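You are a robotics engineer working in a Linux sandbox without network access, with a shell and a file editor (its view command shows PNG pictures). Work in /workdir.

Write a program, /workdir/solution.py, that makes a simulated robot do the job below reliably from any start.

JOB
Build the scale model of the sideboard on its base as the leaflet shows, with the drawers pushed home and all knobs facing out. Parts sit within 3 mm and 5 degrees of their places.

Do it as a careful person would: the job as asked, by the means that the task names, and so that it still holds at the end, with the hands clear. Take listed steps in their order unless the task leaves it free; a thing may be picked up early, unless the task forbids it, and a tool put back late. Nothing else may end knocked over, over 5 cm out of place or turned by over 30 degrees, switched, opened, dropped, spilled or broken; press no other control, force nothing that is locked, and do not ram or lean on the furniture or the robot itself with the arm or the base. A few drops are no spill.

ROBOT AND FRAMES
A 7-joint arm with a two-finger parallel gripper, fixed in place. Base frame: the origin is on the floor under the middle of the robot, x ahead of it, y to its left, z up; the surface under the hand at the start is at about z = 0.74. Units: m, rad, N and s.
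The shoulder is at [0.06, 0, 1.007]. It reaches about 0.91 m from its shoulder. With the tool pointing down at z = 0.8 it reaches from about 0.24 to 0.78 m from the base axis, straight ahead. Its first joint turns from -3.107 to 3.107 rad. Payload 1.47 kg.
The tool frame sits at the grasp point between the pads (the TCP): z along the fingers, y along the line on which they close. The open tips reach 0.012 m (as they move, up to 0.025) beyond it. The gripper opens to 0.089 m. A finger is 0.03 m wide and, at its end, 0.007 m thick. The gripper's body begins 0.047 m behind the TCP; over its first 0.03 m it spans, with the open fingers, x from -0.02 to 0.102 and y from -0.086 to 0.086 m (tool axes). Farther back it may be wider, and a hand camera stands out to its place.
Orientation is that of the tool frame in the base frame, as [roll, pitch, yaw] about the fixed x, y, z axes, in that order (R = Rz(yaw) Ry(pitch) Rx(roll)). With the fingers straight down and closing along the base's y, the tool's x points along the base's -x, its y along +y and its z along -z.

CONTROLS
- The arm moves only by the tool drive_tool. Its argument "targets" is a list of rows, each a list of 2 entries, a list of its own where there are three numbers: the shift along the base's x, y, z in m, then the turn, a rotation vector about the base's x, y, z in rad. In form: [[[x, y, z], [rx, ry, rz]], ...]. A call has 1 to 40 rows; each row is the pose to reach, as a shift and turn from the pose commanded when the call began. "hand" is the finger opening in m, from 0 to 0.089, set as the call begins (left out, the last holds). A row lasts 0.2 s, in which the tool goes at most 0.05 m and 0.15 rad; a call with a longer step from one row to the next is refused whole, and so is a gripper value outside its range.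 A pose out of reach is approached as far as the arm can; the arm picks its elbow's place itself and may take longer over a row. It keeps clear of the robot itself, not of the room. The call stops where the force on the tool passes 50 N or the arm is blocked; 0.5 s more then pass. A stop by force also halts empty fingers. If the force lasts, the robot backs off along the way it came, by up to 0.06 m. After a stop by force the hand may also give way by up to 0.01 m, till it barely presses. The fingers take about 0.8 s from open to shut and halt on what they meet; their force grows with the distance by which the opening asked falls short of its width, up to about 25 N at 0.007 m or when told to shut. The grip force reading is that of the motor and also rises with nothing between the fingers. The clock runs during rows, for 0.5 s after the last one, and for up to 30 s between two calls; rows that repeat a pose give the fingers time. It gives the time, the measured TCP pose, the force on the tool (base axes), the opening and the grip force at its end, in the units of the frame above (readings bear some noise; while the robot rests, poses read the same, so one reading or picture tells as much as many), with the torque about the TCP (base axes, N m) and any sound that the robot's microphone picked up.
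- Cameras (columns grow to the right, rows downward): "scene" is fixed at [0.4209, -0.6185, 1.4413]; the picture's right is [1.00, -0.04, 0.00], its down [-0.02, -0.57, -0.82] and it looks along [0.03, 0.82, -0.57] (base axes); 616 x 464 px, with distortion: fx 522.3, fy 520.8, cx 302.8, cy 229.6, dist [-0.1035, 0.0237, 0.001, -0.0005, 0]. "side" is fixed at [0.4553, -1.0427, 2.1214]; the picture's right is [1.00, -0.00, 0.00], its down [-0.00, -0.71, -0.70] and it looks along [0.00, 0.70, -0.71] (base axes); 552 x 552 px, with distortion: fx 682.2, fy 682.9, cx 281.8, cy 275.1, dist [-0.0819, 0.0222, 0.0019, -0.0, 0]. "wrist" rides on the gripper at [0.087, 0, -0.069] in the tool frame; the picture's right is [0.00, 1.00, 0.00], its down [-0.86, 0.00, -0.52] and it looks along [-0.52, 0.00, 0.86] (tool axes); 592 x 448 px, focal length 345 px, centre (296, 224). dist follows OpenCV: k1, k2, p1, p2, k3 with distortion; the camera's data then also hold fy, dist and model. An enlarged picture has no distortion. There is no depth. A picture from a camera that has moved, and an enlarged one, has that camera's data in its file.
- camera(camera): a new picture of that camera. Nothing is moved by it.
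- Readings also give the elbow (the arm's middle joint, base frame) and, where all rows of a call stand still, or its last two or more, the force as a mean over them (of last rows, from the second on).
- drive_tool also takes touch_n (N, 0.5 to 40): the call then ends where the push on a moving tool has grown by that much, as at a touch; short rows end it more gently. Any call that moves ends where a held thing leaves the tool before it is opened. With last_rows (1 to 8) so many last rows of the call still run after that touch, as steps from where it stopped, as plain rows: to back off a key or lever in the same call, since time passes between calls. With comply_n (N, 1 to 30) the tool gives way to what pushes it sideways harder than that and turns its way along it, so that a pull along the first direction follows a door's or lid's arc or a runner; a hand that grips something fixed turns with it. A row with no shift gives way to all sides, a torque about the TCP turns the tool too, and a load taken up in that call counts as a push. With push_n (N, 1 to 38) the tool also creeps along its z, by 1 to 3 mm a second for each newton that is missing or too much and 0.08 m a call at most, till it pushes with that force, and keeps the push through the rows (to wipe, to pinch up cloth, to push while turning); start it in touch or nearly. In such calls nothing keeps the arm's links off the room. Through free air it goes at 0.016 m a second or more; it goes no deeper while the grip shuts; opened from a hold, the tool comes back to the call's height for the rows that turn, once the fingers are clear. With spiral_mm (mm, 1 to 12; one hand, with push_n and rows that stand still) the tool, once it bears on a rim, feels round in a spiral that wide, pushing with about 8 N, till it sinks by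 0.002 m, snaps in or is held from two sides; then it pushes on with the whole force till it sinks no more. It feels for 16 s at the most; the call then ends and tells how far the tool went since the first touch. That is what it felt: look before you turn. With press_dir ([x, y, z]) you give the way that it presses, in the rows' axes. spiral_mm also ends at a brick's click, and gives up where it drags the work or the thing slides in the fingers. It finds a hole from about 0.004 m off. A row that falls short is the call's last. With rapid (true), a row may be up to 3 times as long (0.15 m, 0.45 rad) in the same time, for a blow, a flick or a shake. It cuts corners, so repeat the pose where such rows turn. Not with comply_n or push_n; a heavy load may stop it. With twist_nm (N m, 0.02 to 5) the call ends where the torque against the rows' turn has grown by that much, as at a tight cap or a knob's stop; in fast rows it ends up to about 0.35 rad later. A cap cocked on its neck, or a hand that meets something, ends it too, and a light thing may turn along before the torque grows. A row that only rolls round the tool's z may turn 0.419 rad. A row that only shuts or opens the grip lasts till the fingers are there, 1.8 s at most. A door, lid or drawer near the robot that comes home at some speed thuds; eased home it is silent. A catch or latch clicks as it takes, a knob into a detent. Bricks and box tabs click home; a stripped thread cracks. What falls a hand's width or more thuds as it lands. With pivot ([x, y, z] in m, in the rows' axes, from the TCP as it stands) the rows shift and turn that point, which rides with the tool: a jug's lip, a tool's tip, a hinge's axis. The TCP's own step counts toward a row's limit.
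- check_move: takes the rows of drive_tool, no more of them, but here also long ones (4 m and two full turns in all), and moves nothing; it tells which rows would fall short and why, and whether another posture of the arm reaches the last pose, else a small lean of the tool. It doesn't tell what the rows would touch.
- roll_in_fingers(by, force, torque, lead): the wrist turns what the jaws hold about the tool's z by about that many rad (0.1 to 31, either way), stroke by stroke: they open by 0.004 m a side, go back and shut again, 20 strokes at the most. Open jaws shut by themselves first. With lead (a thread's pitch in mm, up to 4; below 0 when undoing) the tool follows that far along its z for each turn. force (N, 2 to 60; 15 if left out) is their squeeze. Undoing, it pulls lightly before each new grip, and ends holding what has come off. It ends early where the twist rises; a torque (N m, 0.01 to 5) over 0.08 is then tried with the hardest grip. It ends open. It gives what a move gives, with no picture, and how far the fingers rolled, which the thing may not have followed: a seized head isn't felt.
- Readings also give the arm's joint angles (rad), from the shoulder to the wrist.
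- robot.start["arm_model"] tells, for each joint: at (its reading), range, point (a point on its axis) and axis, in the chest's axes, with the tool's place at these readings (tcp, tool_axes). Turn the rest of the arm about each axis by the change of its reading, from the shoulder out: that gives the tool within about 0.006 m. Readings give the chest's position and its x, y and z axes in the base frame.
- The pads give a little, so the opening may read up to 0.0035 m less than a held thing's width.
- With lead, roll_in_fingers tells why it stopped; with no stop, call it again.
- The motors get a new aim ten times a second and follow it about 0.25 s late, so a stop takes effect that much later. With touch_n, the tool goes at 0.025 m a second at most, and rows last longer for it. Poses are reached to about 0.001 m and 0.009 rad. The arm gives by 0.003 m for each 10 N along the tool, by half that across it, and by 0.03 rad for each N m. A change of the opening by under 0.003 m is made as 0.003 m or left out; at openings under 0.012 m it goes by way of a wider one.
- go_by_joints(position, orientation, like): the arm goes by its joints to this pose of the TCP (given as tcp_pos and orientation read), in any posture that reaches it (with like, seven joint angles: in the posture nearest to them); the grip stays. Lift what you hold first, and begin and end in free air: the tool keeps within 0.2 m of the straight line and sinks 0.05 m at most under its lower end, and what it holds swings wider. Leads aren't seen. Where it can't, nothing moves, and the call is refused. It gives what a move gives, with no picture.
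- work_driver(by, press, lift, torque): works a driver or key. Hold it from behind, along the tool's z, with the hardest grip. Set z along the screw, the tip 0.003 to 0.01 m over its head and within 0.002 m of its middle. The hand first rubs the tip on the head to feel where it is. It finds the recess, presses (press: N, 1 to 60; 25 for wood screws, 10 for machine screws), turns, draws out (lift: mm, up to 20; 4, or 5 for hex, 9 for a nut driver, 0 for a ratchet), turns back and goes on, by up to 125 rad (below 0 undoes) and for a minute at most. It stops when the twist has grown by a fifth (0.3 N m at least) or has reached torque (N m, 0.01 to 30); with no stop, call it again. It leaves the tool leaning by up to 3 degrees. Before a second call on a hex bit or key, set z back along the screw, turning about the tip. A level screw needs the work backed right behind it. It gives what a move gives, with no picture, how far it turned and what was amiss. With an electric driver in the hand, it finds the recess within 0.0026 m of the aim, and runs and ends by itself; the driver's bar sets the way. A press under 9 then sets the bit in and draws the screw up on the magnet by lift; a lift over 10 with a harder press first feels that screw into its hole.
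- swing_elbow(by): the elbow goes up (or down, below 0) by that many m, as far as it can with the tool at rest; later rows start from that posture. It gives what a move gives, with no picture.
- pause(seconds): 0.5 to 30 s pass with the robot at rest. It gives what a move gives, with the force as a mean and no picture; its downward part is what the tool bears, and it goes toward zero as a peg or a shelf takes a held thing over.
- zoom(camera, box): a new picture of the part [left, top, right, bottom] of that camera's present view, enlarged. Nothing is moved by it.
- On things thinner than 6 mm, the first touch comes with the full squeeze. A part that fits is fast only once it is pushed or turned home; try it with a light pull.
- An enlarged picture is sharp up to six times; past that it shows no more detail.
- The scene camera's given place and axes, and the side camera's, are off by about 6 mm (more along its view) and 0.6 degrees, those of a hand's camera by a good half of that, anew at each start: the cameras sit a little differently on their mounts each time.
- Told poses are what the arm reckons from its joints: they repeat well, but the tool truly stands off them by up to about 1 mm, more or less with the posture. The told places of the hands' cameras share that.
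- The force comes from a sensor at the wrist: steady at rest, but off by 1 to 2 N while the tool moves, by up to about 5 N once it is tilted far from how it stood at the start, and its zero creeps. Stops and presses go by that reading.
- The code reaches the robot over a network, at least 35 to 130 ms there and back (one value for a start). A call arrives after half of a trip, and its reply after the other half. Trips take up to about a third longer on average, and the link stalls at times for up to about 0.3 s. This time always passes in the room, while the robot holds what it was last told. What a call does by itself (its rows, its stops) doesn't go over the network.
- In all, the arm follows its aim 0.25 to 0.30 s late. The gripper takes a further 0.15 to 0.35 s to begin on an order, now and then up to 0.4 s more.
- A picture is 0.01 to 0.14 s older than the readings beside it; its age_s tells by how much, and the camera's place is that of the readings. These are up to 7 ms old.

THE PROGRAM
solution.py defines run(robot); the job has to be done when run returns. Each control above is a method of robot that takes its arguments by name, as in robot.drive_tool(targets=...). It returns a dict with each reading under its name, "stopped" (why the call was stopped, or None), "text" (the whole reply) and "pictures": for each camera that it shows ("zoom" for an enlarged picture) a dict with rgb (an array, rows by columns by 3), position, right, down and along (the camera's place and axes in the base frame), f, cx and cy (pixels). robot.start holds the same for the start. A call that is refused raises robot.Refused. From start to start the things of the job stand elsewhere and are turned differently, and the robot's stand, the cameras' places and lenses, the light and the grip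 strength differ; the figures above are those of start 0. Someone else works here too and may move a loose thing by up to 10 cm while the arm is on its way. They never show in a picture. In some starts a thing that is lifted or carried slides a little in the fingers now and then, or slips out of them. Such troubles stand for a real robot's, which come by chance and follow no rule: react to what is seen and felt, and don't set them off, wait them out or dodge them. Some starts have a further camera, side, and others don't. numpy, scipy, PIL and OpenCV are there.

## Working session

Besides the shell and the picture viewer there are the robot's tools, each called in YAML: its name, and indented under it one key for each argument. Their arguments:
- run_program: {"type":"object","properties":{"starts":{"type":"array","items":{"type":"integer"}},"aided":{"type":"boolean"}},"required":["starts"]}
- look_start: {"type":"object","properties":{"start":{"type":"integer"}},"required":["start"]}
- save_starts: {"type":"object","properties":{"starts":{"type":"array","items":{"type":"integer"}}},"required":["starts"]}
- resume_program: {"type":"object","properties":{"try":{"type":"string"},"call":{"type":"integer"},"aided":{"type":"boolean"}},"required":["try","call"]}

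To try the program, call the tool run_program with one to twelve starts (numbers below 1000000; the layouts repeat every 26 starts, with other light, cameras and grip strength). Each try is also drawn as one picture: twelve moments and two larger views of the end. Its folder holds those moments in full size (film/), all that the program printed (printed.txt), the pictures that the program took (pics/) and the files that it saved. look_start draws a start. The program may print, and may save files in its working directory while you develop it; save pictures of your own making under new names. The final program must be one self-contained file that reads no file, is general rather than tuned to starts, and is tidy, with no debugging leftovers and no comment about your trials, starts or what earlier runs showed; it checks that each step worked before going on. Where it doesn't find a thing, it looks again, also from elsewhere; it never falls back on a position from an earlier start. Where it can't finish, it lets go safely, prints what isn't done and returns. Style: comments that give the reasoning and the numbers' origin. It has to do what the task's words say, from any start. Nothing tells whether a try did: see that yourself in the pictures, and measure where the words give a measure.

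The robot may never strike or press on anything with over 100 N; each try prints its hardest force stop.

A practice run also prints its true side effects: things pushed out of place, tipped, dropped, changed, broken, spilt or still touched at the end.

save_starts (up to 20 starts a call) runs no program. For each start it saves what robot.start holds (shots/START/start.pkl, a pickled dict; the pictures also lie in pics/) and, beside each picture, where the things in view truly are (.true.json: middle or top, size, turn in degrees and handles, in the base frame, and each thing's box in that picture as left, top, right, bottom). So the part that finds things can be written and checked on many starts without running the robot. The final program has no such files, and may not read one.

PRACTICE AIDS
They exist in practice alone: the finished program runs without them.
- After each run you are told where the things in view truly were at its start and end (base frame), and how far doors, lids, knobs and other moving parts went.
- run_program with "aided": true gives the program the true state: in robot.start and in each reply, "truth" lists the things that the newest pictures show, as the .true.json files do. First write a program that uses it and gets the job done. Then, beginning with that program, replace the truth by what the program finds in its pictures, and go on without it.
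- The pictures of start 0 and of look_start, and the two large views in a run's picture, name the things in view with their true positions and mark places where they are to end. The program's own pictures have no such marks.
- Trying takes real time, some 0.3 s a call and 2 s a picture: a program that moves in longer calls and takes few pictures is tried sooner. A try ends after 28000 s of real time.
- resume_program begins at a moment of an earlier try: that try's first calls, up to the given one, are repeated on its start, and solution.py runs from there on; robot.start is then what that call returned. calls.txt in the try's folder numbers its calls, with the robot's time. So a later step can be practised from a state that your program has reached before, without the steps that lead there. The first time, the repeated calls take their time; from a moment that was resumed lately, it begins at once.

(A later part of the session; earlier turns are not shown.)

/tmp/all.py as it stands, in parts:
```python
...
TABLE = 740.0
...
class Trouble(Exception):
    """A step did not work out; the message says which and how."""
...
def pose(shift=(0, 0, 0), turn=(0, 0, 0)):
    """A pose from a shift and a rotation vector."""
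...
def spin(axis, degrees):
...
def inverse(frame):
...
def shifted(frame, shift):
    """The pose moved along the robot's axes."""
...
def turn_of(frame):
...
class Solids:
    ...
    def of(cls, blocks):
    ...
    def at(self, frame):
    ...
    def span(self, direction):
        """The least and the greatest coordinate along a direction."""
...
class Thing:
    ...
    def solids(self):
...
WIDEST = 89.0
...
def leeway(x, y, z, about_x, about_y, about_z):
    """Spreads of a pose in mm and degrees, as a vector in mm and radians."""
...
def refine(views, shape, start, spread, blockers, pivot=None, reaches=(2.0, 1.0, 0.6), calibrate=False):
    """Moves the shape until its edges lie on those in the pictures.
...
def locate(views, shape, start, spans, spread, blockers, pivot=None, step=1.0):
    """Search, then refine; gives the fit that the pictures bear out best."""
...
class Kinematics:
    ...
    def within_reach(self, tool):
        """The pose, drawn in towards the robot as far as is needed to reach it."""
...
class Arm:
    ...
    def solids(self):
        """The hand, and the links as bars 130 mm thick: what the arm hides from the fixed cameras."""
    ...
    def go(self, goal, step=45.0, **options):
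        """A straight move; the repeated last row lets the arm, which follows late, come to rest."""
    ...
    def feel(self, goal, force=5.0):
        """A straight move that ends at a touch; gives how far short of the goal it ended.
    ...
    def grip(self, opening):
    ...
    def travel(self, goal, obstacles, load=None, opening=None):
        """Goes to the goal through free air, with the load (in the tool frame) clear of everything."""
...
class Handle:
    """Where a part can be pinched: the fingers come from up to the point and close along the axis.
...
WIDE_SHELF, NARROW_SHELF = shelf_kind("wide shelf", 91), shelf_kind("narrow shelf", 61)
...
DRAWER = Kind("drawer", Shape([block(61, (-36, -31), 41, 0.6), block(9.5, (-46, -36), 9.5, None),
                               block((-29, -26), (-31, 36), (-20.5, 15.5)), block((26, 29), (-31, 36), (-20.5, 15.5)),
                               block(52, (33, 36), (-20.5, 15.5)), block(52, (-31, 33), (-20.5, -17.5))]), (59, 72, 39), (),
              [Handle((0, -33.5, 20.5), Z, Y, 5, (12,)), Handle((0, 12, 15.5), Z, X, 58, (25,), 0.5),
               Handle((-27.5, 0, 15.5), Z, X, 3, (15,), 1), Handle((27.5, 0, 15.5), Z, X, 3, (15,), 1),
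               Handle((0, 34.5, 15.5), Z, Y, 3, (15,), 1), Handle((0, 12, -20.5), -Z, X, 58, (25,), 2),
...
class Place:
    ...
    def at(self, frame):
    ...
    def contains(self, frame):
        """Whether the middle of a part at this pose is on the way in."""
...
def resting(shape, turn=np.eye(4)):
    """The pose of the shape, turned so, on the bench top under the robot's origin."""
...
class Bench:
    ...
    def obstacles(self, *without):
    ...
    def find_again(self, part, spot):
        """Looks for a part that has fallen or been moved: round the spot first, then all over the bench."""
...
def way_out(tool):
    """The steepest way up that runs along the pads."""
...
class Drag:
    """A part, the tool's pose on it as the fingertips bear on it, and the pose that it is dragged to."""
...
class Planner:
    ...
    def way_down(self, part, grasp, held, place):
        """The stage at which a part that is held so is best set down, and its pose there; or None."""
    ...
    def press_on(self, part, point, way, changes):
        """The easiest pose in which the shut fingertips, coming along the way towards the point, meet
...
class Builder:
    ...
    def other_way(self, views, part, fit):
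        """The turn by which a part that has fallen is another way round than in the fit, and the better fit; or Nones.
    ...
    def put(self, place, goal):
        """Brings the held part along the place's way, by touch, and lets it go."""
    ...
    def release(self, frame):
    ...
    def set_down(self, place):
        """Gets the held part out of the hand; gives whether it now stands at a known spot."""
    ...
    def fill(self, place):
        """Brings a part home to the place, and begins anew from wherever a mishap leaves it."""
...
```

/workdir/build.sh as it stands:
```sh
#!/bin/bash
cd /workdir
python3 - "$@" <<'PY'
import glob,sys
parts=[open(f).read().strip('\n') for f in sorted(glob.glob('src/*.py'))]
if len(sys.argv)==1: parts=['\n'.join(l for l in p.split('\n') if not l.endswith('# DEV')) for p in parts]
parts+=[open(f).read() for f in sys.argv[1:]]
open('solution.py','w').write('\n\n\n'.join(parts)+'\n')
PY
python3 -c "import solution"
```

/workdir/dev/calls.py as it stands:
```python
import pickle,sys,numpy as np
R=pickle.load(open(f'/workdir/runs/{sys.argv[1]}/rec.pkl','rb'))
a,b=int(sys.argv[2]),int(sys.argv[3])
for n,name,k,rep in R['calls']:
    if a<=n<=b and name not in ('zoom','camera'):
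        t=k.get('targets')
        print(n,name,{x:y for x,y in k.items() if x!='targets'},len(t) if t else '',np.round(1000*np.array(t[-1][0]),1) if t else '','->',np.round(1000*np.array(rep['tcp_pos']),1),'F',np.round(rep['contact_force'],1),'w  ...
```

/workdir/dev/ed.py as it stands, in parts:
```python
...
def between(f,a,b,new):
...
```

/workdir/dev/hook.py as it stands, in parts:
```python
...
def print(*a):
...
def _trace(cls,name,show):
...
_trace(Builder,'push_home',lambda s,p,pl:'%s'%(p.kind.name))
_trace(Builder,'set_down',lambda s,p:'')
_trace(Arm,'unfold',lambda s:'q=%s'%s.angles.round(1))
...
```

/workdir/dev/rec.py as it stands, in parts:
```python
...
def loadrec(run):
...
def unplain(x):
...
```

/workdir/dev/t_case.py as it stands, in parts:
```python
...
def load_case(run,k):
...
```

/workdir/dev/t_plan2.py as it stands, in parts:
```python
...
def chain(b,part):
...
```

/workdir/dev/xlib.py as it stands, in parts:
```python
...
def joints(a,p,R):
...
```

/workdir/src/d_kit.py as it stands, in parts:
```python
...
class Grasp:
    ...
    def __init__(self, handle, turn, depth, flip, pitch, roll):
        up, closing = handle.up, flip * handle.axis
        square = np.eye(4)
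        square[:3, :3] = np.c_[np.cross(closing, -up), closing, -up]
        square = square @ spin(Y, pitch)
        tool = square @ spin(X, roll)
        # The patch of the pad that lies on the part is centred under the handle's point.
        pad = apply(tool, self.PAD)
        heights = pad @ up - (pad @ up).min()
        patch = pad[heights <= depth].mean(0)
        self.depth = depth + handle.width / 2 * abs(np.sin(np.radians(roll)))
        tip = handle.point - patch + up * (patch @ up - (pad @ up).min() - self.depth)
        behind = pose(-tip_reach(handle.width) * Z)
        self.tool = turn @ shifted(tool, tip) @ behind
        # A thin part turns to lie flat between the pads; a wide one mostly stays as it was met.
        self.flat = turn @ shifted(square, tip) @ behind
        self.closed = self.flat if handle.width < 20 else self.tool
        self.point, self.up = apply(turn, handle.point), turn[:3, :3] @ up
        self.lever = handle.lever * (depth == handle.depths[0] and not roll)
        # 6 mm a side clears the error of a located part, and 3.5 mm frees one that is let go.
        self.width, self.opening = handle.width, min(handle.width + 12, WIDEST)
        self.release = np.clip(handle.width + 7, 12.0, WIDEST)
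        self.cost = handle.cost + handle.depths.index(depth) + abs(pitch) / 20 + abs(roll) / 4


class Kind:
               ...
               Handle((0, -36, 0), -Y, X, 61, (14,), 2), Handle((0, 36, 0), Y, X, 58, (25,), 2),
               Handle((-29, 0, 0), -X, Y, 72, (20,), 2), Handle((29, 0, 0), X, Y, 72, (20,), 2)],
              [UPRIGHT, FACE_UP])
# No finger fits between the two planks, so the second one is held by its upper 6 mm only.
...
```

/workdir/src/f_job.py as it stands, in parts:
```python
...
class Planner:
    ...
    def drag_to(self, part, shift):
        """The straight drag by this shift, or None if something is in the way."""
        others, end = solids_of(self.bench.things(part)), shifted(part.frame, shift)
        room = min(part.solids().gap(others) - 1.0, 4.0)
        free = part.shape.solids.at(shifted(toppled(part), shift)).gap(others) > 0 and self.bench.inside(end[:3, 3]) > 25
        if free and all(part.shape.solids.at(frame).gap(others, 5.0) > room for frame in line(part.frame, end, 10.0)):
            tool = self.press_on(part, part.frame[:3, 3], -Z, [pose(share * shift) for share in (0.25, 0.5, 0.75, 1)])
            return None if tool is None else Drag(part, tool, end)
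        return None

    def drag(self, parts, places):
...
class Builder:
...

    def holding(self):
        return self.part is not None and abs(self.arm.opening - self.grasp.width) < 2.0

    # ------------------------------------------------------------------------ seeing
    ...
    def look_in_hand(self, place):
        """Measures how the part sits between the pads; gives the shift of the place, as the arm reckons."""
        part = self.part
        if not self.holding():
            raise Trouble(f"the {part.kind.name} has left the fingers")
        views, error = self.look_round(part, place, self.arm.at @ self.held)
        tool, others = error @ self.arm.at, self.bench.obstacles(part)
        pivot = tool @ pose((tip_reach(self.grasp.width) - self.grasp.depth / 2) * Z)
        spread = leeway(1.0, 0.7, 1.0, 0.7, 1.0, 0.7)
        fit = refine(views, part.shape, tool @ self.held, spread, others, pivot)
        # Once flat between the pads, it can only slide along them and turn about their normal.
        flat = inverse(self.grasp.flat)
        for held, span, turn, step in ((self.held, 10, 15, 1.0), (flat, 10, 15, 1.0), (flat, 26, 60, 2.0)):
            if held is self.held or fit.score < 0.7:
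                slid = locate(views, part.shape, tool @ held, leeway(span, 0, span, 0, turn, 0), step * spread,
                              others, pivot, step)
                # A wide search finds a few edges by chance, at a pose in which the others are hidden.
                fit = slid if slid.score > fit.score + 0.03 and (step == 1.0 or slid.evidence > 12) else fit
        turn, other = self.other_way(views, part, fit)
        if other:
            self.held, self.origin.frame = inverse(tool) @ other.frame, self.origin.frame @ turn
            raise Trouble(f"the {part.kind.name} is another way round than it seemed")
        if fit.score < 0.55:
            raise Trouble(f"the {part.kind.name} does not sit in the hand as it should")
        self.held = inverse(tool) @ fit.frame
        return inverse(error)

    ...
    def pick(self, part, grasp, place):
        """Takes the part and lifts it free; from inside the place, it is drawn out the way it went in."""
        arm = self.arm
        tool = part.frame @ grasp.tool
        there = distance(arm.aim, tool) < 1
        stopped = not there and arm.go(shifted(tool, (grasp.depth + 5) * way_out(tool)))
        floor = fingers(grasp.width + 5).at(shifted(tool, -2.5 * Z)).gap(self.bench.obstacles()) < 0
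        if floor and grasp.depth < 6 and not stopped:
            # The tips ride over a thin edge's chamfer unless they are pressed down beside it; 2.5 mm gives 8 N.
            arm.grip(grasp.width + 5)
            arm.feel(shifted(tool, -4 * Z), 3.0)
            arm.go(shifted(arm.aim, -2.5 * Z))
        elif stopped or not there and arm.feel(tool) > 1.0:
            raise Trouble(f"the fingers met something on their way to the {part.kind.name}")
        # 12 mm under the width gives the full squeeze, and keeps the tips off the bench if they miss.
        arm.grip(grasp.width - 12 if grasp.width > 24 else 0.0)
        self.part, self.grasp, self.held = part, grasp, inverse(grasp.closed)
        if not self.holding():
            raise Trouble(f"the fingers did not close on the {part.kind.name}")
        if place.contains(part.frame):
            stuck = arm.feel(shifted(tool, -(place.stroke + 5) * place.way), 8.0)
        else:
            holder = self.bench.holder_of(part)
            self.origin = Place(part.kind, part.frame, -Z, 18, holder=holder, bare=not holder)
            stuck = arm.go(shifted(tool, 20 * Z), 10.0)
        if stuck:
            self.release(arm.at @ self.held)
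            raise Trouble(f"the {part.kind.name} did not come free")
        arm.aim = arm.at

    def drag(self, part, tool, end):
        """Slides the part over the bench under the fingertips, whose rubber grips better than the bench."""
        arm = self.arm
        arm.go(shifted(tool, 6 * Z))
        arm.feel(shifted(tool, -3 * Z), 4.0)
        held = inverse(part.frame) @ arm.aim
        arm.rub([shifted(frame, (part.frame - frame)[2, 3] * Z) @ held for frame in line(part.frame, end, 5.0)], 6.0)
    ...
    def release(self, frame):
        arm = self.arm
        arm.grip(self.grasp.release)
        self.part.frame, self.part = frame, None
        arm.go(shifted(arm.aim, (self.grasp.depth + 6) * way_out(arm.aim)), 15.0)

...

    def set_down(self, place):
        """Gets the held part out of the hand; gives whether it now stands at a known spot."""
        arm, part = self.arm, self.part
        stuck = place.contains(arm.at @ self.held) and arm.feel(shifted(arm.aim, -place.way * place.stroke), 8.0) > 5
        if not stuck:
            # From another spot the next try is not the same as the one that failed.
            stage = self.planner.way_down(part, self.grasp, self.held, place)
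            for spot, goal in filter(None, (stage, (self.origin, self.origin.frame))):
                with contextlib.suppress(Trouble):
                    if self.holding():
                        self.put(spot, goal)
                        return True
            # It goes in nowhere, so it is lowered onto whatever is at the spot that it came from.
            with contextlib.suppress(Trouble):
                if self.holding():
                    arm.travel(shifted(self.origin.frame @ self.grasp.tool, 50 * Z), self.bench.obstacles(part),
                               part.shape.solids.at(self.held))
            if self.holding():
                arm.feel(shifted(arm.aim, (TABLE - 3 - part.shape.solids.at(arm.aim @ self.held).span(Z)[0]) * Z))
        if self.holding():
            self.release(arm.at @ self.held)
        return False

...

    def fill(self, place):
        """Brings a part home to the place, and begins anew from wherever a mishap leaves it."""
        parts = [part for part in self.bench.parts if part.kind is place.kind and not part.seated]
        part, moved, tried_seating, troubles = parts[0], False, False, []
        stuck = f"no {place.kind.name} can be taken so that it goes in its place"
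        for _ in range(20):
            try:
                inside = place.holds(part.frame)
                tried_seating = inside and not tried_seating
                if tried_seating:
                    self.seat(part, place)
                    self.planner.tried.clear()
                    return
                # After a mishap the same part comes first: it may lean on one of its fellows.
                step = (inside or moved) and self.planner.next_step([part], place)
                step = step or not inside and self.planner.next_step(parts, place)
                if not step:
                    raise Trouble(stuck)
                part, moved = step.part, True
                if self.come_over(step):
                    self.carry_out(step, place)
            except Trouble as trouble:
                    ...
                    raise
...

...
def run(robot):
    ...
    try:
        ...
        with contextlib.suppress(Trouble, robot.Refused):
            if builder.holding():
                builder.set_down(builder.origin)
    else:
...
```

```bash
cd /workdir; cat > /tmp/e.py <<'E'
from dev.ed import *
sub(D,"""               Handle((-29, 0, 0), -X, Y, 72, (20,), 2), Handle((29, 0, 0), X, Y, 72, (20,), 2)],
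""","""               Handle((-29, 0, 0), -X, Y, 72, (20,), 2), Handle((29, 0, 0), X, Y, 72, (20,), 2),
               # At the end of the arm's reach it is pinched across its nearest rim.
               Handle((0, -33.5, 20.5), Z, X, 61, (18,), 2), Handle((0, 28, 15.5), Z, X, 58, (18,), 2),
               Handle((-22, 0, 15.5), Z, Y, 72, (14,), 2), Handle((22, 0, 15.5), Z, Y, 72, (14,), 2)],
""")
E
PYTHONPATH=. python3 /tmp/e.py; ./build.sh dev/hook.py; head -20 dev/state.py; dev/py -m dev.t_reach; dev/py -m dev.t_case 034_start86:0
```

```text
from dev.rec import *
class FakeArm: pass
def bench_from(st,R):
    b=Bench.__new__(Bench); b.arm=FakeArm(); b.arm.joints=Kinematics(R['start']); b.cameras=[]
    b.green,b.top=st['green'],st['top']; b.fixtures=[]; b.holders=[]; b.parts=[]
    for n,f in st['fixtures']:
        g=globals()[n]
        if isinstance(g,Holder): b.holders.append(Part(g,f))
        else: b.fixtures.append(Thing(g,f))
    b.base=b.fixtures[0]
    for n,f,*r in st['parts']:
        p=Part(globals()[n],f); p.seated=r[-1]; b.parts.append(p)
    return b
306
 -90 max 900: 1.9/3 2.0/58 2.5/3 3.5/61 3.6/61 5.9/61 5.4/61
 -75 max 910: 1.9/3 2.0/58 2.5/3 3.1/58 3.7/3 4.6/61 6.3/61
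 -60 max 890: 1.2/5 1.8/5 2.5/3 3.2/3 3.4/3 4.5/3
 -45 max 870: 0.9/5 1.5/5 1.8/5 2.2/5 3.2/5
 -30 max 890: 0.9/5 1.4/5 1.5/5 2.2/5 2.2/5 3.2/5
 -15 max 900: 0.9/5 1.5/5 1.5/5 2.1/5 2.8/5 4.7/5 6.5/72
   0 max 890: 0.9/5 1.5/5 1.5/5 3.5/72 3.3/5 5.4/72
  15 max 900: 1.4/5 1.5/5 2.1/5 2.3/5 3.9/3 4.7/72 6.5/72
  30 max 890: 1.5/5 2.2/5 2.2/5 3.2/5 3.2/3 4.3/3
  45 max 870: 1.9/3 2.2/58 2.7/3 3.2/3 4.3/3
  60 max 890: 1.4/58 2.0/58 2.1/58 2.8/58 3.4/3 4.5/3
  75 max 900: 1.4/58 1.9/58 2.0/58 2.5/58 3.1/58 4.4/58 6.5/58
  90 max 890: 1.4/58 1.7/58 2.0/58 2.3/58 4.0/58 4.0/58
034_start86:0 drawer z761 up [-0.  0.  1.]: stage d18 c4.2 45>45 1s | place d12 c0.0 0>0 0s
```

```bash
cd /workdir; cat > /tmp/e.py <<'E'
from dev.ed import *
sub(F,"""            tool = self.press_on(part, part.frame[:3, 3], -Z, [pose(share * shift) for share in (0.25, 0.5, 0.75, 1)])
            return None if tool is None else Drag(part, tool, end)
        return None
""","""            # Where the hand cannot get at its middle, it is pulled by a point 6 mm inside its leading edge.
            to_edge = shift / np.abs(2 * shift @ part.frame[:3, :3] / part.kind.size).max()
            for ahead in (0 * Z, to_edge - 6 * shift / np.linalg.norm(shift)):
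                tool = self.press_on(part, part.frame[:3, 3] + ahead, -Z, [pose(share * shift) for share in (0.25, 0.5, 0.75, 1)])
                if tool is not None:
                    return Drag(part, tool, end)
        return None
""")
# thinner hold
sub(F,"""    def holding(self):
        return self.part is not None and abs(self.arm.opening - self.grasp.width) < 2.0
""","""    def loaded(self):
        \"\"\"Whether something keeps the fingers from closing as far as they were told to.\"\"\"
        return self.part is not None and self.arm.opening > self.grasp.squeeze + 1.5

    def holding(self):
        \"\"\"Whether the fingers have the part where they were meant to have it.\"\"\"
        return self.loaded() and abs(self.arm.opening - self.grasp.width) < 2.0
""")
sub(F,"""        # 12 mm under the width gives the full squeeze, and keeps the tips off the bench if they miss.
        arm.grip(grasp.width - 12 if grasp.width > 24 else 0.0)
        self.part, self.grasp, self.held = part, grasp, inverse(grasp.closed)
        if not self.holding():
            raise Trouble(f"the fingers did not close on the {part.kind.name}")
""","""        arm.grip(grasp.squeeze)
        self.part, self.grasp, self.held, start = part, grasp, inverse(grasp.closed), arm.aim
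        if not self.holding():
            self.release(part.frame)
            raise Trouble(f"the fingers did not close on the {part.kind.name}")
""")
sub(F,"""        if stuck:
            self.release(arm.at @ self.held)
            raise Trouble(f"the {part.kind.name} did not come free")
        arm.aim = arm.at
""","""        arm.aim = arm.at
        if stuck or not self.holding():
            # It may have slid till the pads met a thinner spot; then it is lowered before they open.
            if self.loaded() and not stuck:
                arm.feel(start)
            self.release(part.frame)
            raise Trouble(f"the {part.kind.name} did not come along")
""")
sub(D,"""        self.release = np.clip(handle.width + 7, 12.0, WIDEST)
""","""        self.release = np.clip(handle.width + 7, 12.0, WIDEST)
        # 12 mm under the width gives the full squeeze, and keeps the tips off the bench if they miss.
        self.squeeze = handle.width - 12 if handle.width > 24 else 0.0
""")
between(F,"    def set_down(self, place):","    def fill(self, place):",'''    def set_down(self, place=None):
        """Gets the held part out of the hand; gives whether it now stands at a known spot.

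        Given the place that it is bound for, a spot is chosen from which it can get there.
        """
        arm, part = self.arm, self.part
        stuck = place and place.contains(arm.at @ self.held) and arm.feel(shifted(arm.aim, -place.way * place.stroke), 8.0) > 5
        if not stuck:
            # From another spot the next try is not the same as the one that failed.
            stage = place and self.holding() and self.planner.way_down(part, self.grasp, self.held, place)
            for spot, goal in filter(None, (stage, (self.origin, self.origin.frame))):
                with contextlib.suppress(Trouble):
                    if self.holding():
                        self.put(spot, goal)
                        return True
            # It goes in nowhere, so it is lowered onto whatever is at the spot that it came from.
            # If it is not held as it was, it may hang lower by as much as the grasp was deep.
            hanging = pose(self.grasp.depth * Z * (not self.holding())) @ self.held
            with contextlib.suppress(Trouble):
                if self.loaded():
                    arm.travel(shifted(self.origin.frame @ self.grasp.tool, 50 * Z), self.bench.obstacles(part),
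                               part.shape.solids.at(self.held) + part.shape.solids.at(hanging))
            if self.loaded():
                arm.feel(shifted(arm.aim, (TABLE - 3 - part.shape.solids.at(arm.aim @ self.held).span(Z)[0]) * Z))
        if self.loaded():
            self.release(arm.at @ self.held)
        return False

    def recover(self, part, place):
        """Frees the hand and finds out where the part is now."""
        arm = self.arm
        if self.loaded() and self.set_down(place):
            return
        spot = (arm.at @ self.held if self.part else part.frame)[:3, 3]
        self.part = None
        arm.go(arm.joints.within_reach(shifted(arm.aim, 40 * way_out(arm.aim))), 15.0)
        self.bench.find_again(part, spot)

''')
sub(F,"""            if builder.holding():
                builder.set_down(builder.origin)""","""            if builder.loaded():
                builder.set_down()""")
sub(F,"""            raise Trouble(f"the {part.kind.name} has left the fingers")""","""            raise Trouble(f"the {part.kind.name} has slipped in the fingers")""")
sub('dev/hook.py',"_trace(Builder,'set_down',lambda s,p:'')","_trace(Builder,'set_down',lambda s,*p:'')")
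E
PYTHONPATH=. python3 /tmp/e.py; ./build.sh dev/hook.py; cat > /tmp/t1.py <<'E'
from dev.t_case import *
def f(a):
    h,r=a
    b,part,ok=load_case('034_start86',0)
    part.frame=pose((60,0,0))@spin(Z,8)@pose((r,0,0))@spin(Z,h)@resting(DRAWER.shape)
    return f'{h} {r} '+chain(b,part)
if __name__=='__main__':
    with mp.Pool(2) as p:
        for o in p.imap(f,itertools.product((-45,45,0,90),(885,900))): print(o)
E
dev/py /tmp/t1.py
```

```text
-45 885 drag 45/0 21s | stage d15 c4.0 60>60 1s | place d12 c0.0 0>0 0s
-45 900 NONE 20s
45 885 drag 45/0 23s | stage d15 c3.2 45>45 1s | place d12 c0.0 0>0 0s
45 900 NONE 21s
0 885 stage d14 c4.2 45>45 1s | place d12 c0.0 0>0 0s
0 900 drag 45/0 20s | place d12 c2.2 45>45 0s
90 885 stage d18 c4.2 45>45 1s | place d12 c0.0 0>0 0s
90 900 drag 30/0 20s | stage d25 c2.8 45>45 1s | place d12 c0.0 0>0 0s
```

```bash
cd /workdir; cat > /tmp/e.py <<'E'
from dev.ed import *
sub(F,"""            self.release(part.frame)
            raise Trouble(f"the {part.kind.name} did not come along")""","""            self.release(arm.at @ self.held if stuck else part.frame)
            raise Trouble(f"the {part.kind.name} did not come along")""")
sub(F,"""        arm.grip(self.grasp.release)
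        self.part.frame""","""        arm.grip(np.clip(arm.opening + 5, self.grasp.release, WIDEST))
        self.part.frame""")
E
PYTHONPATH=. python3 /tmp/e.py; ./build.sh dev/hook.py; grep -n -A34 "^pick call 194" runs/034_start88/log.txt | cut -c1-190; dev/py dev/calls.py 034_start88 194 206; cat dev/rec.py | head -70
```

```text
183:pick call 194 t=324 cpu=68: wide shelf at (181.5 777.8 760.0 | -0.9 -0.7 -41.5) tilt 1 cost 4.90 w 56 d 11 tool [ 81. 786. 778.  55.   8. -19.]
184-put call 198 t=331 cpu=68: (123.0 0.0 45.0 | 0.0 0.0 0.0) w=55.6 q=[ 1.3  1.2  0.3  0.8 -0.1  0.8 -1. ]
185-    #137 look_round refine guide pics [90] score 0.88 shown 101 d=(-0.1 0.1 -0.1 | 0.0 -0.0 0.0)
186-    #138 look_round refine guide pics [91] score 0.91 shown 322 d=(0.2 -0.4 -0.1 | 0.0 0.0 0.1)
187-    #139 look_round refine guide pics [92] score 0.90 shown 483 d=(-0.1 -0.4 -0.1 | 0.0 -0.0 0.0)
188-    #140 look_in_hand refine WIDE_SHELF pics [90, 91, 92] score 0.32 shown 111 d=(0.7 -0.8 0.3 | 0.0 0.0 0.3)
189-    #141 look_in_hand locate WIDE_SHELF pics [90, 91, 92] score 0.51 shown 109 d=(3.9 1.5 -9.3 | -0.9 -13.5 -2.9)
190-    #142 look_in_hand locate WIDE_SHELF pics [90, 91, 92] score 0.46 shown 116 d=(3.5 -0.5 -5.3 | -0.3 -5.9 0.6)
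191-    #143 look_in_hand locate WIDE_SHELF pics [90, 91, 92] score 0.50 shown 112 d=(2.6 -0.3 -2.2 | -1.7 -2.0 -0.6)
192-Trying again: the wide shelf does not sit in the hand as it should.
193-set_down call 203 t=336 cpu=69: 
194-put call 203 t=336 cpu=69: (-414.5 -3.3 -11.4 | 0.0 0.0 3.8) w=55.6 q=[ 0.2  0.2  0.3  2.   0.4  0.8 -2. ]
195-    #144 look_round refine guide pics [93] score 1.00 shown 11 d=(-0.3 -0.2 0.0 | 0.0 0.0 0.0)
196-    #145 look_round refine guide pics [94] score 0.90 shown 52 d=(-0.2 0.2 0.0 | -0.0 -0.0 -0.0)
197-    #146 look_round refine guide pics [95] score 0.87 shown 47 d=(-0.2 0.1 0.0 | 0.0 0.0 -0.0)
198-    #147 look_in_hand refine WIDE_SHELF pics [93, 94, 95] score 0.37 shown 117 d=(1.2 0.6 -0.1 | 0.4 0.2 0.2)
199-    #148 look_in_hand locate WIDE_SHELF pics [93, 94, 95] score 0.47 shown 121 d=(3.7 0.7 -7.0 | -0.7 -10.4 -2.2)
200-    #149 look_in_hand locate WIDE_SHELF pics [93, 94, 95] score 0.44 shown 116 d=(2.9 -0.2 -1.5 | -0.4 -4.4 -0.0)
201-    #150 look_in_hand locate WIDE_SHELF pics [93, 94, 95] score 0.46 shown 115 d=(2.6 0.3 -0.2 | -1.1 -0.3 0.6)
202-put call 207 t=343 cpu=70: (-420.8 92.7 -12.2 | -0.6 -1.0 3.5) w=55.6 q=[ 1.2  0.8  0.3  1.5 -0.1  0.5 -0.9]
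203-    #151 look_round refine guide pics [96] score 0.96 shown 14 d=(-0.1 -0.6 0.0 | -0.0 0.0 -0.0)
204-    #152 look_round refine guide pics [97] score 0.81 shown 23 d=(-0.0 0.4 0.0 | 0.0 0.0 -0.0)
205-    #153 look_round refine guide pics [98] score 0.70 shown 31 d=(-0.2 0.1 0.0 | 0.0 0.0 -0.0)
206-    #154 look_round locate guide pics [98] score 0.73 shown 31 d=(0.1 0.4 0.0 | -0.0 0.0 -0.2)
207-    #155 look_in_hand refine WIDE_SHELF pics [96, 97, 98] score 0.31 shown 110 d=(1.1 -0.0 -0.1 | -0.0 0.1 0.0)
208-    #156 look_in_hand locate WIDE_SHELF pics [96, 97, 98] score 0.51 shown 112 d=(3.2 -0.8 -3.3 | -0.5 -6.1 -2.6)
209-    #157 look_in_hand locate WIDE_SHELF pics [96, 97, 98] score 0.41 shown 108 d=(2.4 0.2 0.4 | -0.0 -0.1 0.4)
210-    #158 look_in_hand locate WIDE_SHELF pics [96, 97, 98] score 0.37 shown 109 d=(2.5 0.3 -1.3 | -0.9 -0.9 -0.1)
211-      call 213 t=353 drive_tool stopped: stopped in row 17: the force on the tool changed by as much as was asked; the commanded pose now lies on the row's line, as far along as the tool
212-find_again call 216 t=357 cpu=71: wide shelf at (181.3 777.9 760.4 | -0.9 -0.7 -41.7) spot [181. 778. 760.]
213-unfold call 228 t=374 cpu=72: q=[ 0.5  0.9  1.   1.4 -0.1  0.7 -1.1]
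214-    #159 follow_holder refine guide pics [106, 107, 108] score 0.89 shown 1394 d=(-0.2 -0.1 0.1 | 0.0 -0.1 0.0)
215-    #160 recognise refine WIDE_SHELF pics [106, 107, 108] score 0.86 shown 500 d=(2.2 -0.4 0.6 | 0.5 0.4 -4.1)
216-  recognised [(0.86, 501, [182.0, 776.0, 761.0]), (0.89, 467, [183.0, 776.0, 761.0]), (0.89, 467, [183.0, 776.0, 761.0]), (0.89, 467, [183.0, 776.0, 761.0])]
217-  search_near pics [99, 100, 101, 102, 103, 104, 105, 106, 107, 108] True (182.5 776.2 761.1 | -0.3 -0.7 -45.8) cpu=102
195 drive_tool {} 2 [  4.2   5.4 -30.8] -> [174.3 775.  792.7] F [-0.8  0.4  0.2] w 67.5 g 0.2 
196 drive_tool {'touch_n': 5.0} 12 [  2.1   2.1 -15.2] -> [176.3 776.8 777.5] F [-0.3  0.5 -0.5] w 67.5 g 0.1 
197 drive_tool {'hand': 0.044} 1 [0. 0. 0.] -> [176.3 776.9 777.7] F [-0.1  0.7 -0.2] w 55.6 g 24.4 
198 drive_tool {} 3 [ 0.  0. 20.] -> [176.5 777.3 796.9] F [-0.1  0.5 -0.9] w 55.6 g 24.2 
199 drive_tool {} 25 [ 318.9 -451.2  110.8] -> [495.1 326.  908.6] F [-0.3  0.5 -1.2] w 55.6 g 23.9 
204 drive_tool {} 23 [-381.8  377.9  -87.2] -> [113.6 703.4 820.2] F [-0.2  0.6 -0.7] w 55.6 g 23.8 
from dev.lib import *
def loadrec(run):
    R=pickle.load(open(f'/workdir/runs/{run}/rec.pkl','rb'))
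    lenses=[Lens() for l in R['lenses']]
    for l,o in zip(lenses,R['lenses']): l.offset=o
    class L:
        def __getitem__(s,i):
            d=R['views'][i]; t=d['told']
            v=View(dict(rgb=cv2.imdecode(d['png'],1),f=d['f'],cx=d['c'][0],cy=d['c'][1],right=t[:3,0],down=t[:3,1],along=t[:3,2],position=t[:3,3]/1000),lenses[d['lens']],unplain(d['robot'])); v.number=i
            return v
        def __len__(s): return len(R['views'])
        def of(s,r):
            vs=[s[i] for i in r['views']]
            for v,t in zip(vs,r['tolds']): v.told=t
            return vs
    return L(),R['rec'],R
def unplain(x):
    if isinstance(x,tuple) and x and isinstance(x[0],str):
        if x[0]=='Solids': return Solids(*x[1:])
        s=Shape.__new__(Shape); s.solids=unplain(x[1]); s.points,s.tangents,s.normals,s.chamfers,s.weights=[a.astype(float) for a in x[2:]]
        return s
    return x
def shape_of(r):
    if r['shape']=='guide': return unplain(r['guide'])
    g=globals()[r['shape']]
    return g if isinstance(g,Shape) else g.shape
def blockers_of(r): return [unplain(x) for x in r['args'] if isinstance(x,tuple) and isinstance(x[0],str)][0]
if __name__=='__main__':
    run=sys.argv[1]; V,rec,R=loadrec(run)
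    ims=[]
    for a in sys.argv[2:]:
        if a[0]=='r':
            r=rec[int(a[1:])]
            ims+=[draw(v,[Thing(shape_of(r),r['frame'])],1,blockers_of(r)) for v in V.of(r)[-3:]]
        else: ims.append(V[int(a)].image.astype(np.uint8))
    ims=[cv2.resize(i,(592,448)) for i in ims]
    mont(ims,'v/a.png',min(3,len(ims)) if len(ims)!=4 else 2,1.0 if len(ims)<=6 else 0.8)
```

```bash
cd /workdir; dev/py -m dev.rec 034_start88 r140 r141
```

```text
(no output)
```

View /workdir/v/a.png

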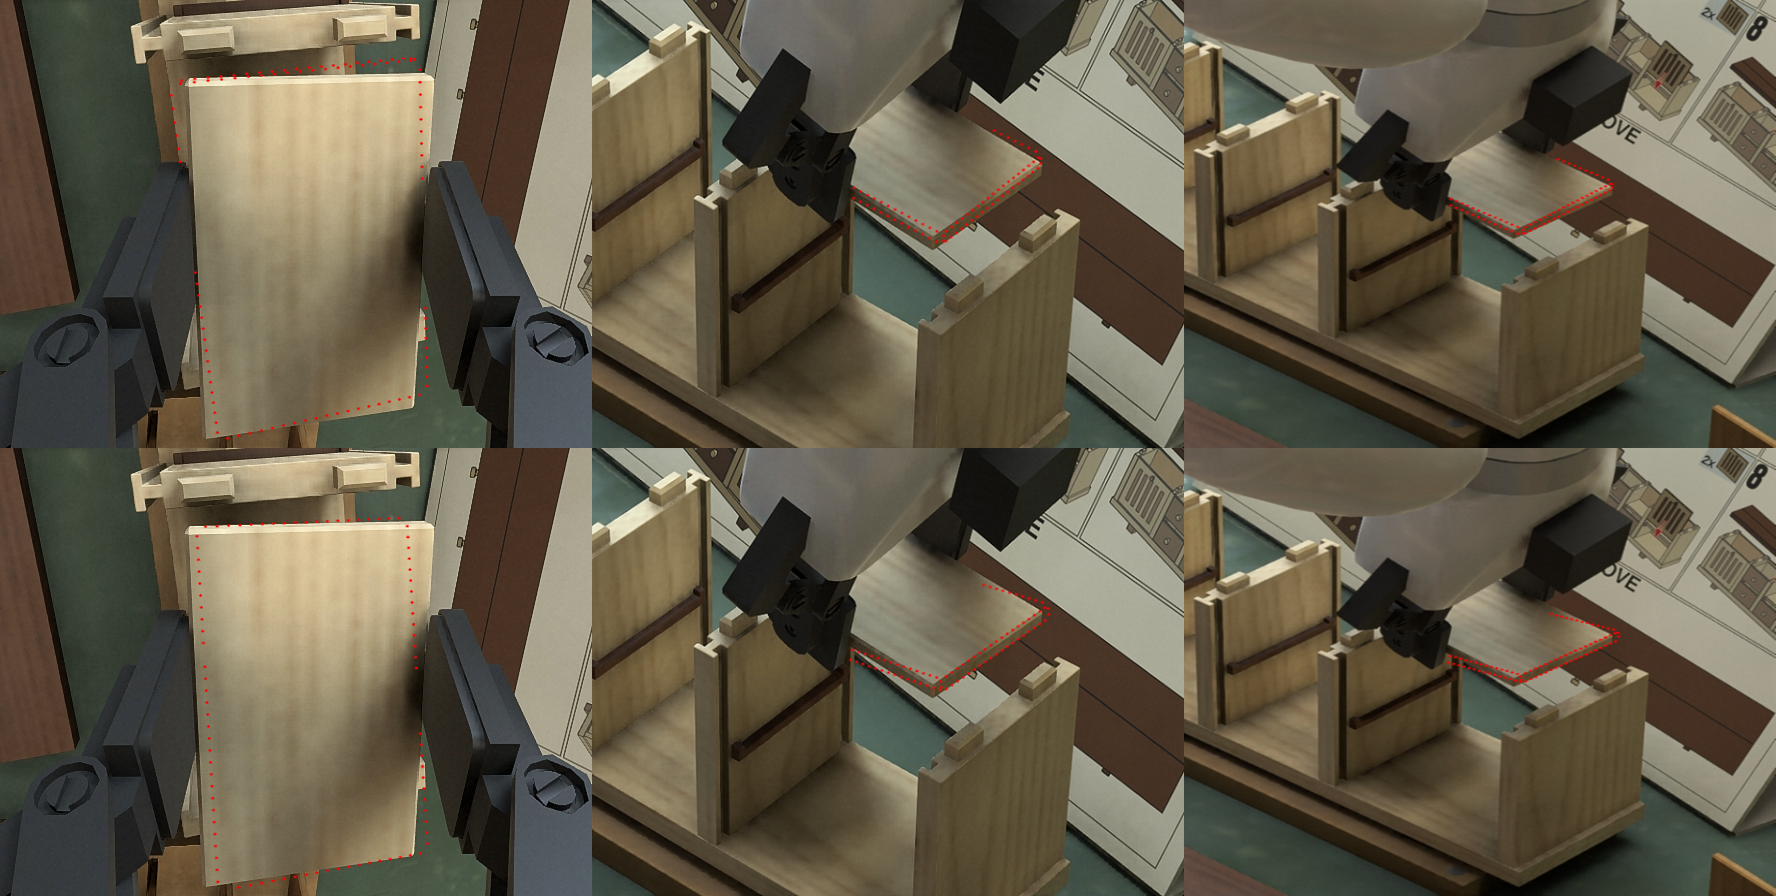

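```bash
cd /workdir; sed -n '/^def leeway/,/^class Strays/p' src/b_vision.py
```

```text
def leeway(x, y, z, about_x, about_y, about_z):
    """Spreads of a pose in mm and degrees, as a vector in mm and radians."""
    return np.r_[x, y, z, np.radians([about_x, about_y, about_z])]


def refine(views, shape, start, spread, blockers, pivot=None, reaches=(2.0, 1.0, 0.6), calibrate=False):
    """Moves the shape until its edges lie on those in the pictures.

    spread is how far it may be from start, along and about the axes of pivot (the robot's axes
    at the shape's origin by default). With calibrate, the camera's seat is fitted as well.
    """
    pivot = pose(start[:3, 3]) if pivot is None else pivot
    seat = leeway(5, 5, 5, 0.6, 0.6, 0.6) if calibrate else np.full(6, 1e-6)
    prior = np.diag(1 / np.r_[spread, seat] ** 2)
    lens, first_seat = views[0].lens, views[0].lens.offset
    change, frame = np.zeros(12), start
    for reach in reaches:
        found = []
        for view in views:
            points, normals, weights = view.edges(shape, frame, blockers)
            if len(points) > 3:
                seen = apply(inverse(view.camera) @ frame, points)
                found.append((view, points, normals, weights, *view.crossings(seen, normals, reach)))
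        if not found:
            return Fit(start)
        for width in reach * np.array([0.6, 0.5, 0.4, 0.3, 0.25]):
            normal, right, borne, shown = prior.copy(), -prior @ change, 0.0, 0.0
            for view, points, normals, weights, places, strengths in found:
                seen = apply(inverse(view.camera) @ frame, points)
                pixel = seen[:, 2:] / view.focal
                misses = (places - (view.pixels(seen) * normals).sum(1, keepdims=True)) * pixel
                trust = strengths / (1 + (misses / np.maximum(width, 0.7 * pixel)) ** 2) ** 2
                pick = np.arange(len(points)), trust.argmax(1)
                # Errors along one edge are alike, so each point is given a generous 0.3 mm.
                weight = weights * trust[pick] / (0.3 ** 2 + pixel[:, 0] ** 2)
                slope = np.c_[normals, -(normals * seen[:, :2]).sum(1) / seen[:, 2]]
                pivoted = slope @ (inverse(view.camera) @ pivot)[:3, :3]
                lever = apply(inverse(pivot) @ frame, points) - change[:3]
                rows = np.c_[pivoted, np.cross(lever, pivoted), -slope, -np.cross(seen, slope)]
                normal += rows.T @ (weight[:, None] * rows)
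                right += rows.T @ (weight * misses[pick])
                hit = (np.abs(misses) < np.maximum(0.4, pixel)) * np.minimum(1.0, 2 * strengths)
                borne, shown = borne + weights @ hit.max(1), shown + weights.sum()
            change += np.linalg.solve(normal, right)
            frame = pivot @ pose(change[:3], change[3:6]) @ inverse(pivot) @ start
            if calibrate:
                lens.offset = first_seat @ pose(change[6:9], change[9:])
    return Fit(frame, borne / shown, shown)


def search(views, shape, start, spans, blockers, pivot=None, step=1.0, keep=3):
    """Tries a grid of poses within spans of start (as in refine) and gives the best distinct ones."""
    pivot = pose(start[:3, 3]) if pivot is None else pivot
    to_pivot = inverse(pivot) @ start
    seen = [(view, *view.edges(shape, start, blockers)) for view in views]
    seen = [entry for entry in seen if len(entry[1]) > 3]
    if not seen:
        return []
    lever = np.linalg.norm(apply(to_pivot, np.concatenate([entry[1] for entry in seen])), axis=1)
    steps = np.r_[[step] * 3, [1.5 * step / np.percentile(lever, 85)] * 3]
    grids = [s * np.arange(-int(span / s), int(span / s) + 1) for span, s in zip(spans, steps)]
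    shifts = np.array(list(itertools.product(*grids[:3])))
    turns = np.array(list(itertools.product(*grids[3:])))
    scores = np.zeros((len(turns), len(shifts)))
    for view, *edges in seen:
        points, normals, weights = (column[::len(edges[0]) // 250 + 1] for column in edges)
        to_camera = inverse(view.camera) @ pivot
        points = apply(to_pivot, points)
        shrink = min(1.0, 1.3 / step * np.median(apply(to_camera, points)[:, 2]) / view.focal)
        field = edge_field(cv2.resize(view.image, None, fx=shrink, fy=shrink, interpolation=cv2.INTER_AREA))
        wanted = doubled(normals) * weights[:, None]
        for k, turn in enumerate(turns):
            moved = apply(to_camera @ pose(turn=turn), points) + (shifts @ to_camera[:3, :3].T)[:, None]
            where = ((view.pixels(moved) + 0.5) * shrink - 0.5).astype(np.float32)
            scores[k] += np.einsum("snk,nk->s", cv2.remap(field, where, None, cv2.INTER_LINEAR), wanted)
    best = []
    for index in np.argsort(-scores, axis=None)[:300]:
        change = np.r_[shifts[index % len(shifts)], turns[index // len(shifts)]]
        if len(best) < keep and all(np.abs((change - other) / steps).max() > 2.5 for other in best):
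            best.append(change)
    return [pivot @ pose(change[:3], change[3:]) @ to_pivot for change in best]


def locate(views, shape, start, spans, spread, blockers, pivot=None, step=1.0):
    """Search, then refine; gives the fit that the pictures bear out best."""
    guesses = search(views, shape, start, spans, blockers, pivot, step)
    fits = [refine(views, shape, guess, spread, blockers, pivot, (2 * step, 1.0, 0.6)) for guess in guesses]
    return max(fits, key=lambda fit: fit.score, default=Fit(start))


class Strays:
```

```bash
cd /workdir; cat > /tmp/t1.py <<'E'
from dev.rec import *
for run,ids in (('034_start88',(140,147,155)),('032_start79',None)):
    V,rec,R=loadrec(run)
    ids=ids or [i for i,r in enumerate(rec) if r['caller']=='look_in_hand' and r['fn']=='refine' and r['shape']=='WIDE_SHELF']
    for i in ids:
        r=rec[i]; vs=V.of(r); spread,others,pivot=r['args'][0],unplain(r['args'][1]),r['args'][2]
        t=time.process_time()
        f0=refine(vs,WIDE_SHELF.shape,r['start'],spread,others,pivot)
        f=locate(vs,WIDE_SHELF.shape,r['start'],leeway(6,0,6,12,8,8),2*spread,others,pivot,2.0)
        d=inverse(pivot)@f.frame@inverse(r['start'])@pivot
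        print(run,i,'%.2f -> %.2f/%.0f'%(f0.score,f.score,f.shown),d[:3,3].round(1),np.degrees(turn_of(d)).round(1),'%.1fs'%(time.process_time()-t))
E
dev/py /tmp/t1.py
```

```text
034_start88 140 0.30 -> 0.91/114 [-1.9 -0.3 -1.6] [-2.2  0.1  3.8] 0.3s
034_start88 147 0.38 -> 0.85/118 [-2.2 -0.1 -1. ] [-2.3 -0.5  3.9] 0.3s
034_start88 155 0.32 -> 0.70/111 [-2.3  0.2 -0.8] [-2.  -0.8  3.7] 0.3s
032_start79 89 0.69 -> 0.67/122 [-0.2 -0.2  0.5] [ 0.2  0.4 -0. ] 0.3s
032_start79 94 0.88 -> 0.74/112 [-1.7 -0.4  0.7] [ 0.  -0.  -0.1] 0.3s
032_start79 104 0.55 -> 0.91/119 [-0.8 -0.   0.2] [-0.7 -0.6  4.1] 0.3s
032_start79 111 0.51 -> 0.86/106 [-1.  -0.   0.6] [-1.1 -0.8  4. ] 0.3s
032_start79 119 0.33 -> 0.53/113 [-1.3  0.5  2.3] [-1.5 -2.9  3.6] 0.3s
032_start79 129 0.53 -> 0.81/119 [ 0.2 -0.1 -0.3] [-0.8 -1.1  4.2] 0.3s
032_start79 138 0.53 -> 0.85/105 [ 0.1 -0.2 -0.1] [-1.4 -1.3  3.8] 0.3s
032_start79 147 0.64 -> 0.91/102 [ 0.  -0.5 -0.4] [0.3 0.1 2.9] 0.2s
032_start79 156 0.94 -> 0.95/128 [ 1.1  0.2 -0.2] [-0.5  0.1 -0.1] 0.3s
032_start79 162 0.97 -> 0.77/120 [-1.9  0.5 -0.4] [-0.  -0.9 -0.5] 0.2s
```

```bash
cd /workdir; cat > /tmp/e.py <<'E'
from dev.ed import *
between(F,"        # Once flat between the pads, it can only slide","        turn, other = self.other_way(views, part, fit)\n        if other:\n            self.held",'''        # Flat between the pads, it can only slide along them and turn about their normal; pinched at a slant, it may skew.
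        flat = inverse(self.grasp.flat)
        searches = [(self.held, leeway(10, 0, 10, 0, 15, 0), 1.0), (self.held, leeway(6, 0, 6, 12, 8, 8), 2.0),
                    (flat, leeway(10, 0, 10, 0, 15, 0), 1.0), (flat, leeway(26, 0, 26, 0, 60, 0), 2.0)]
        for turn, (held, spans, step) in enumerate(searches):
            if turn == 0 or fit.score < 0.7:
                slid = locate(views, part.shape, tool @ held, spans, step * spread, others, pivot, step)
                # A wide search finds a few edges by chance, at a pose in which the others are hidden.
                fit = slid if slid.score > fit.score + 0.03 * step ** 2 and (step == 1.0 or slid.evidence > 12) else fit
''')
sub(F,"""        for turn, (held, spans, step) in enumerate(searches):
            if turn == 0 or fit.score < 0.7:""","""        for held, spans, step in searches:
            if spans is searches[0][1] or fit.score < 0.7:""")
E
PYTHONPATH=. python3 /tmp/e.py; ./build.sh dev/hook.py; cat dev/drop.py; cat dev/cfg.py; cat dev/mapdrop.py | head -40
```

```text
# ---- dev: opens the fingers at a random row of a carry, to exercise the recovery
_RNG=[None]; _DROPPED=set(); _put=Builder.put; _fill3=Builder.fill
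def _put2(self,place,goal):
    arm,part=self.arm,self.part
    if _RNG[0] is None: _RNG[0]=np.random.default_rng(int(abs(self.bench.base.frame[0,3]))+_SEED)
    rng=_RNG[0]
    if id(part) not in _DROPPED and _sys._getframe(1).f_code.co_name=='carry_out':
        _DROPPED.add(id(part))
        if rng.uniform()<_ODDS.get(part.kind.name.split()[-1],0):
            tool=shifted(goal@inverse(self.held),place.lift-(place.stroke+25)*place.way)
            path=arm.free_route(tool,hand(arm.opening)+part.shape.solids.at(self.held),self.bench.obstacles(part))
            k=int(rng.integers(0,min(len(path)-2,_ROWS)))
            if k: arm.follow(path[:k])
            print('DROP',part.kind.name,k,len(path))
            arm.follow(path[k:k+2],hand=min(89,arm.opening+14)/1000)
            raise Trouble('dropped')
    _put(self,place,goal)
Builder.put=_put2
def _fill4(self,place):
    _fill3(self,place)
    if place.kind.name.split()[-1]==_LAST and not any(p.kind.name.split()[-1]==_LAST and not p.seated for p in self.bench.parts): raise _R[0].Refused('enough')
Builder.fill=_fill4
_SEED=1; _PICS=1; _TRIALS=[('WIDE_BOARD',['bench','bench','base']),('NARROW_BOARD',['bench','plank'])]
from dev.map import *
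from dev.t_case import load_case
ims=[]
for a in sys.argv[1:]:
    run,k=a.split(':'); b,part,ok=load_case(run,int(k))
    im,px=bmap(b,[part],0.9,a); c=px(part.frame[:3,3])[0]; x=int(np.clip(c[0]-300,0,im.shape[1]-600)); im=im[200:650,x:x+600].copy()
    cv2.putText(im,a+' z%.0f '%part.frame[2,3]+str(part.frame[2,:3].round(2)),(3,14),0,0.5,(255,255,0),1); ims.append(im)
mont(ims,'v/a.png',3 if len(ims)!=4 else 2,1.0)
```

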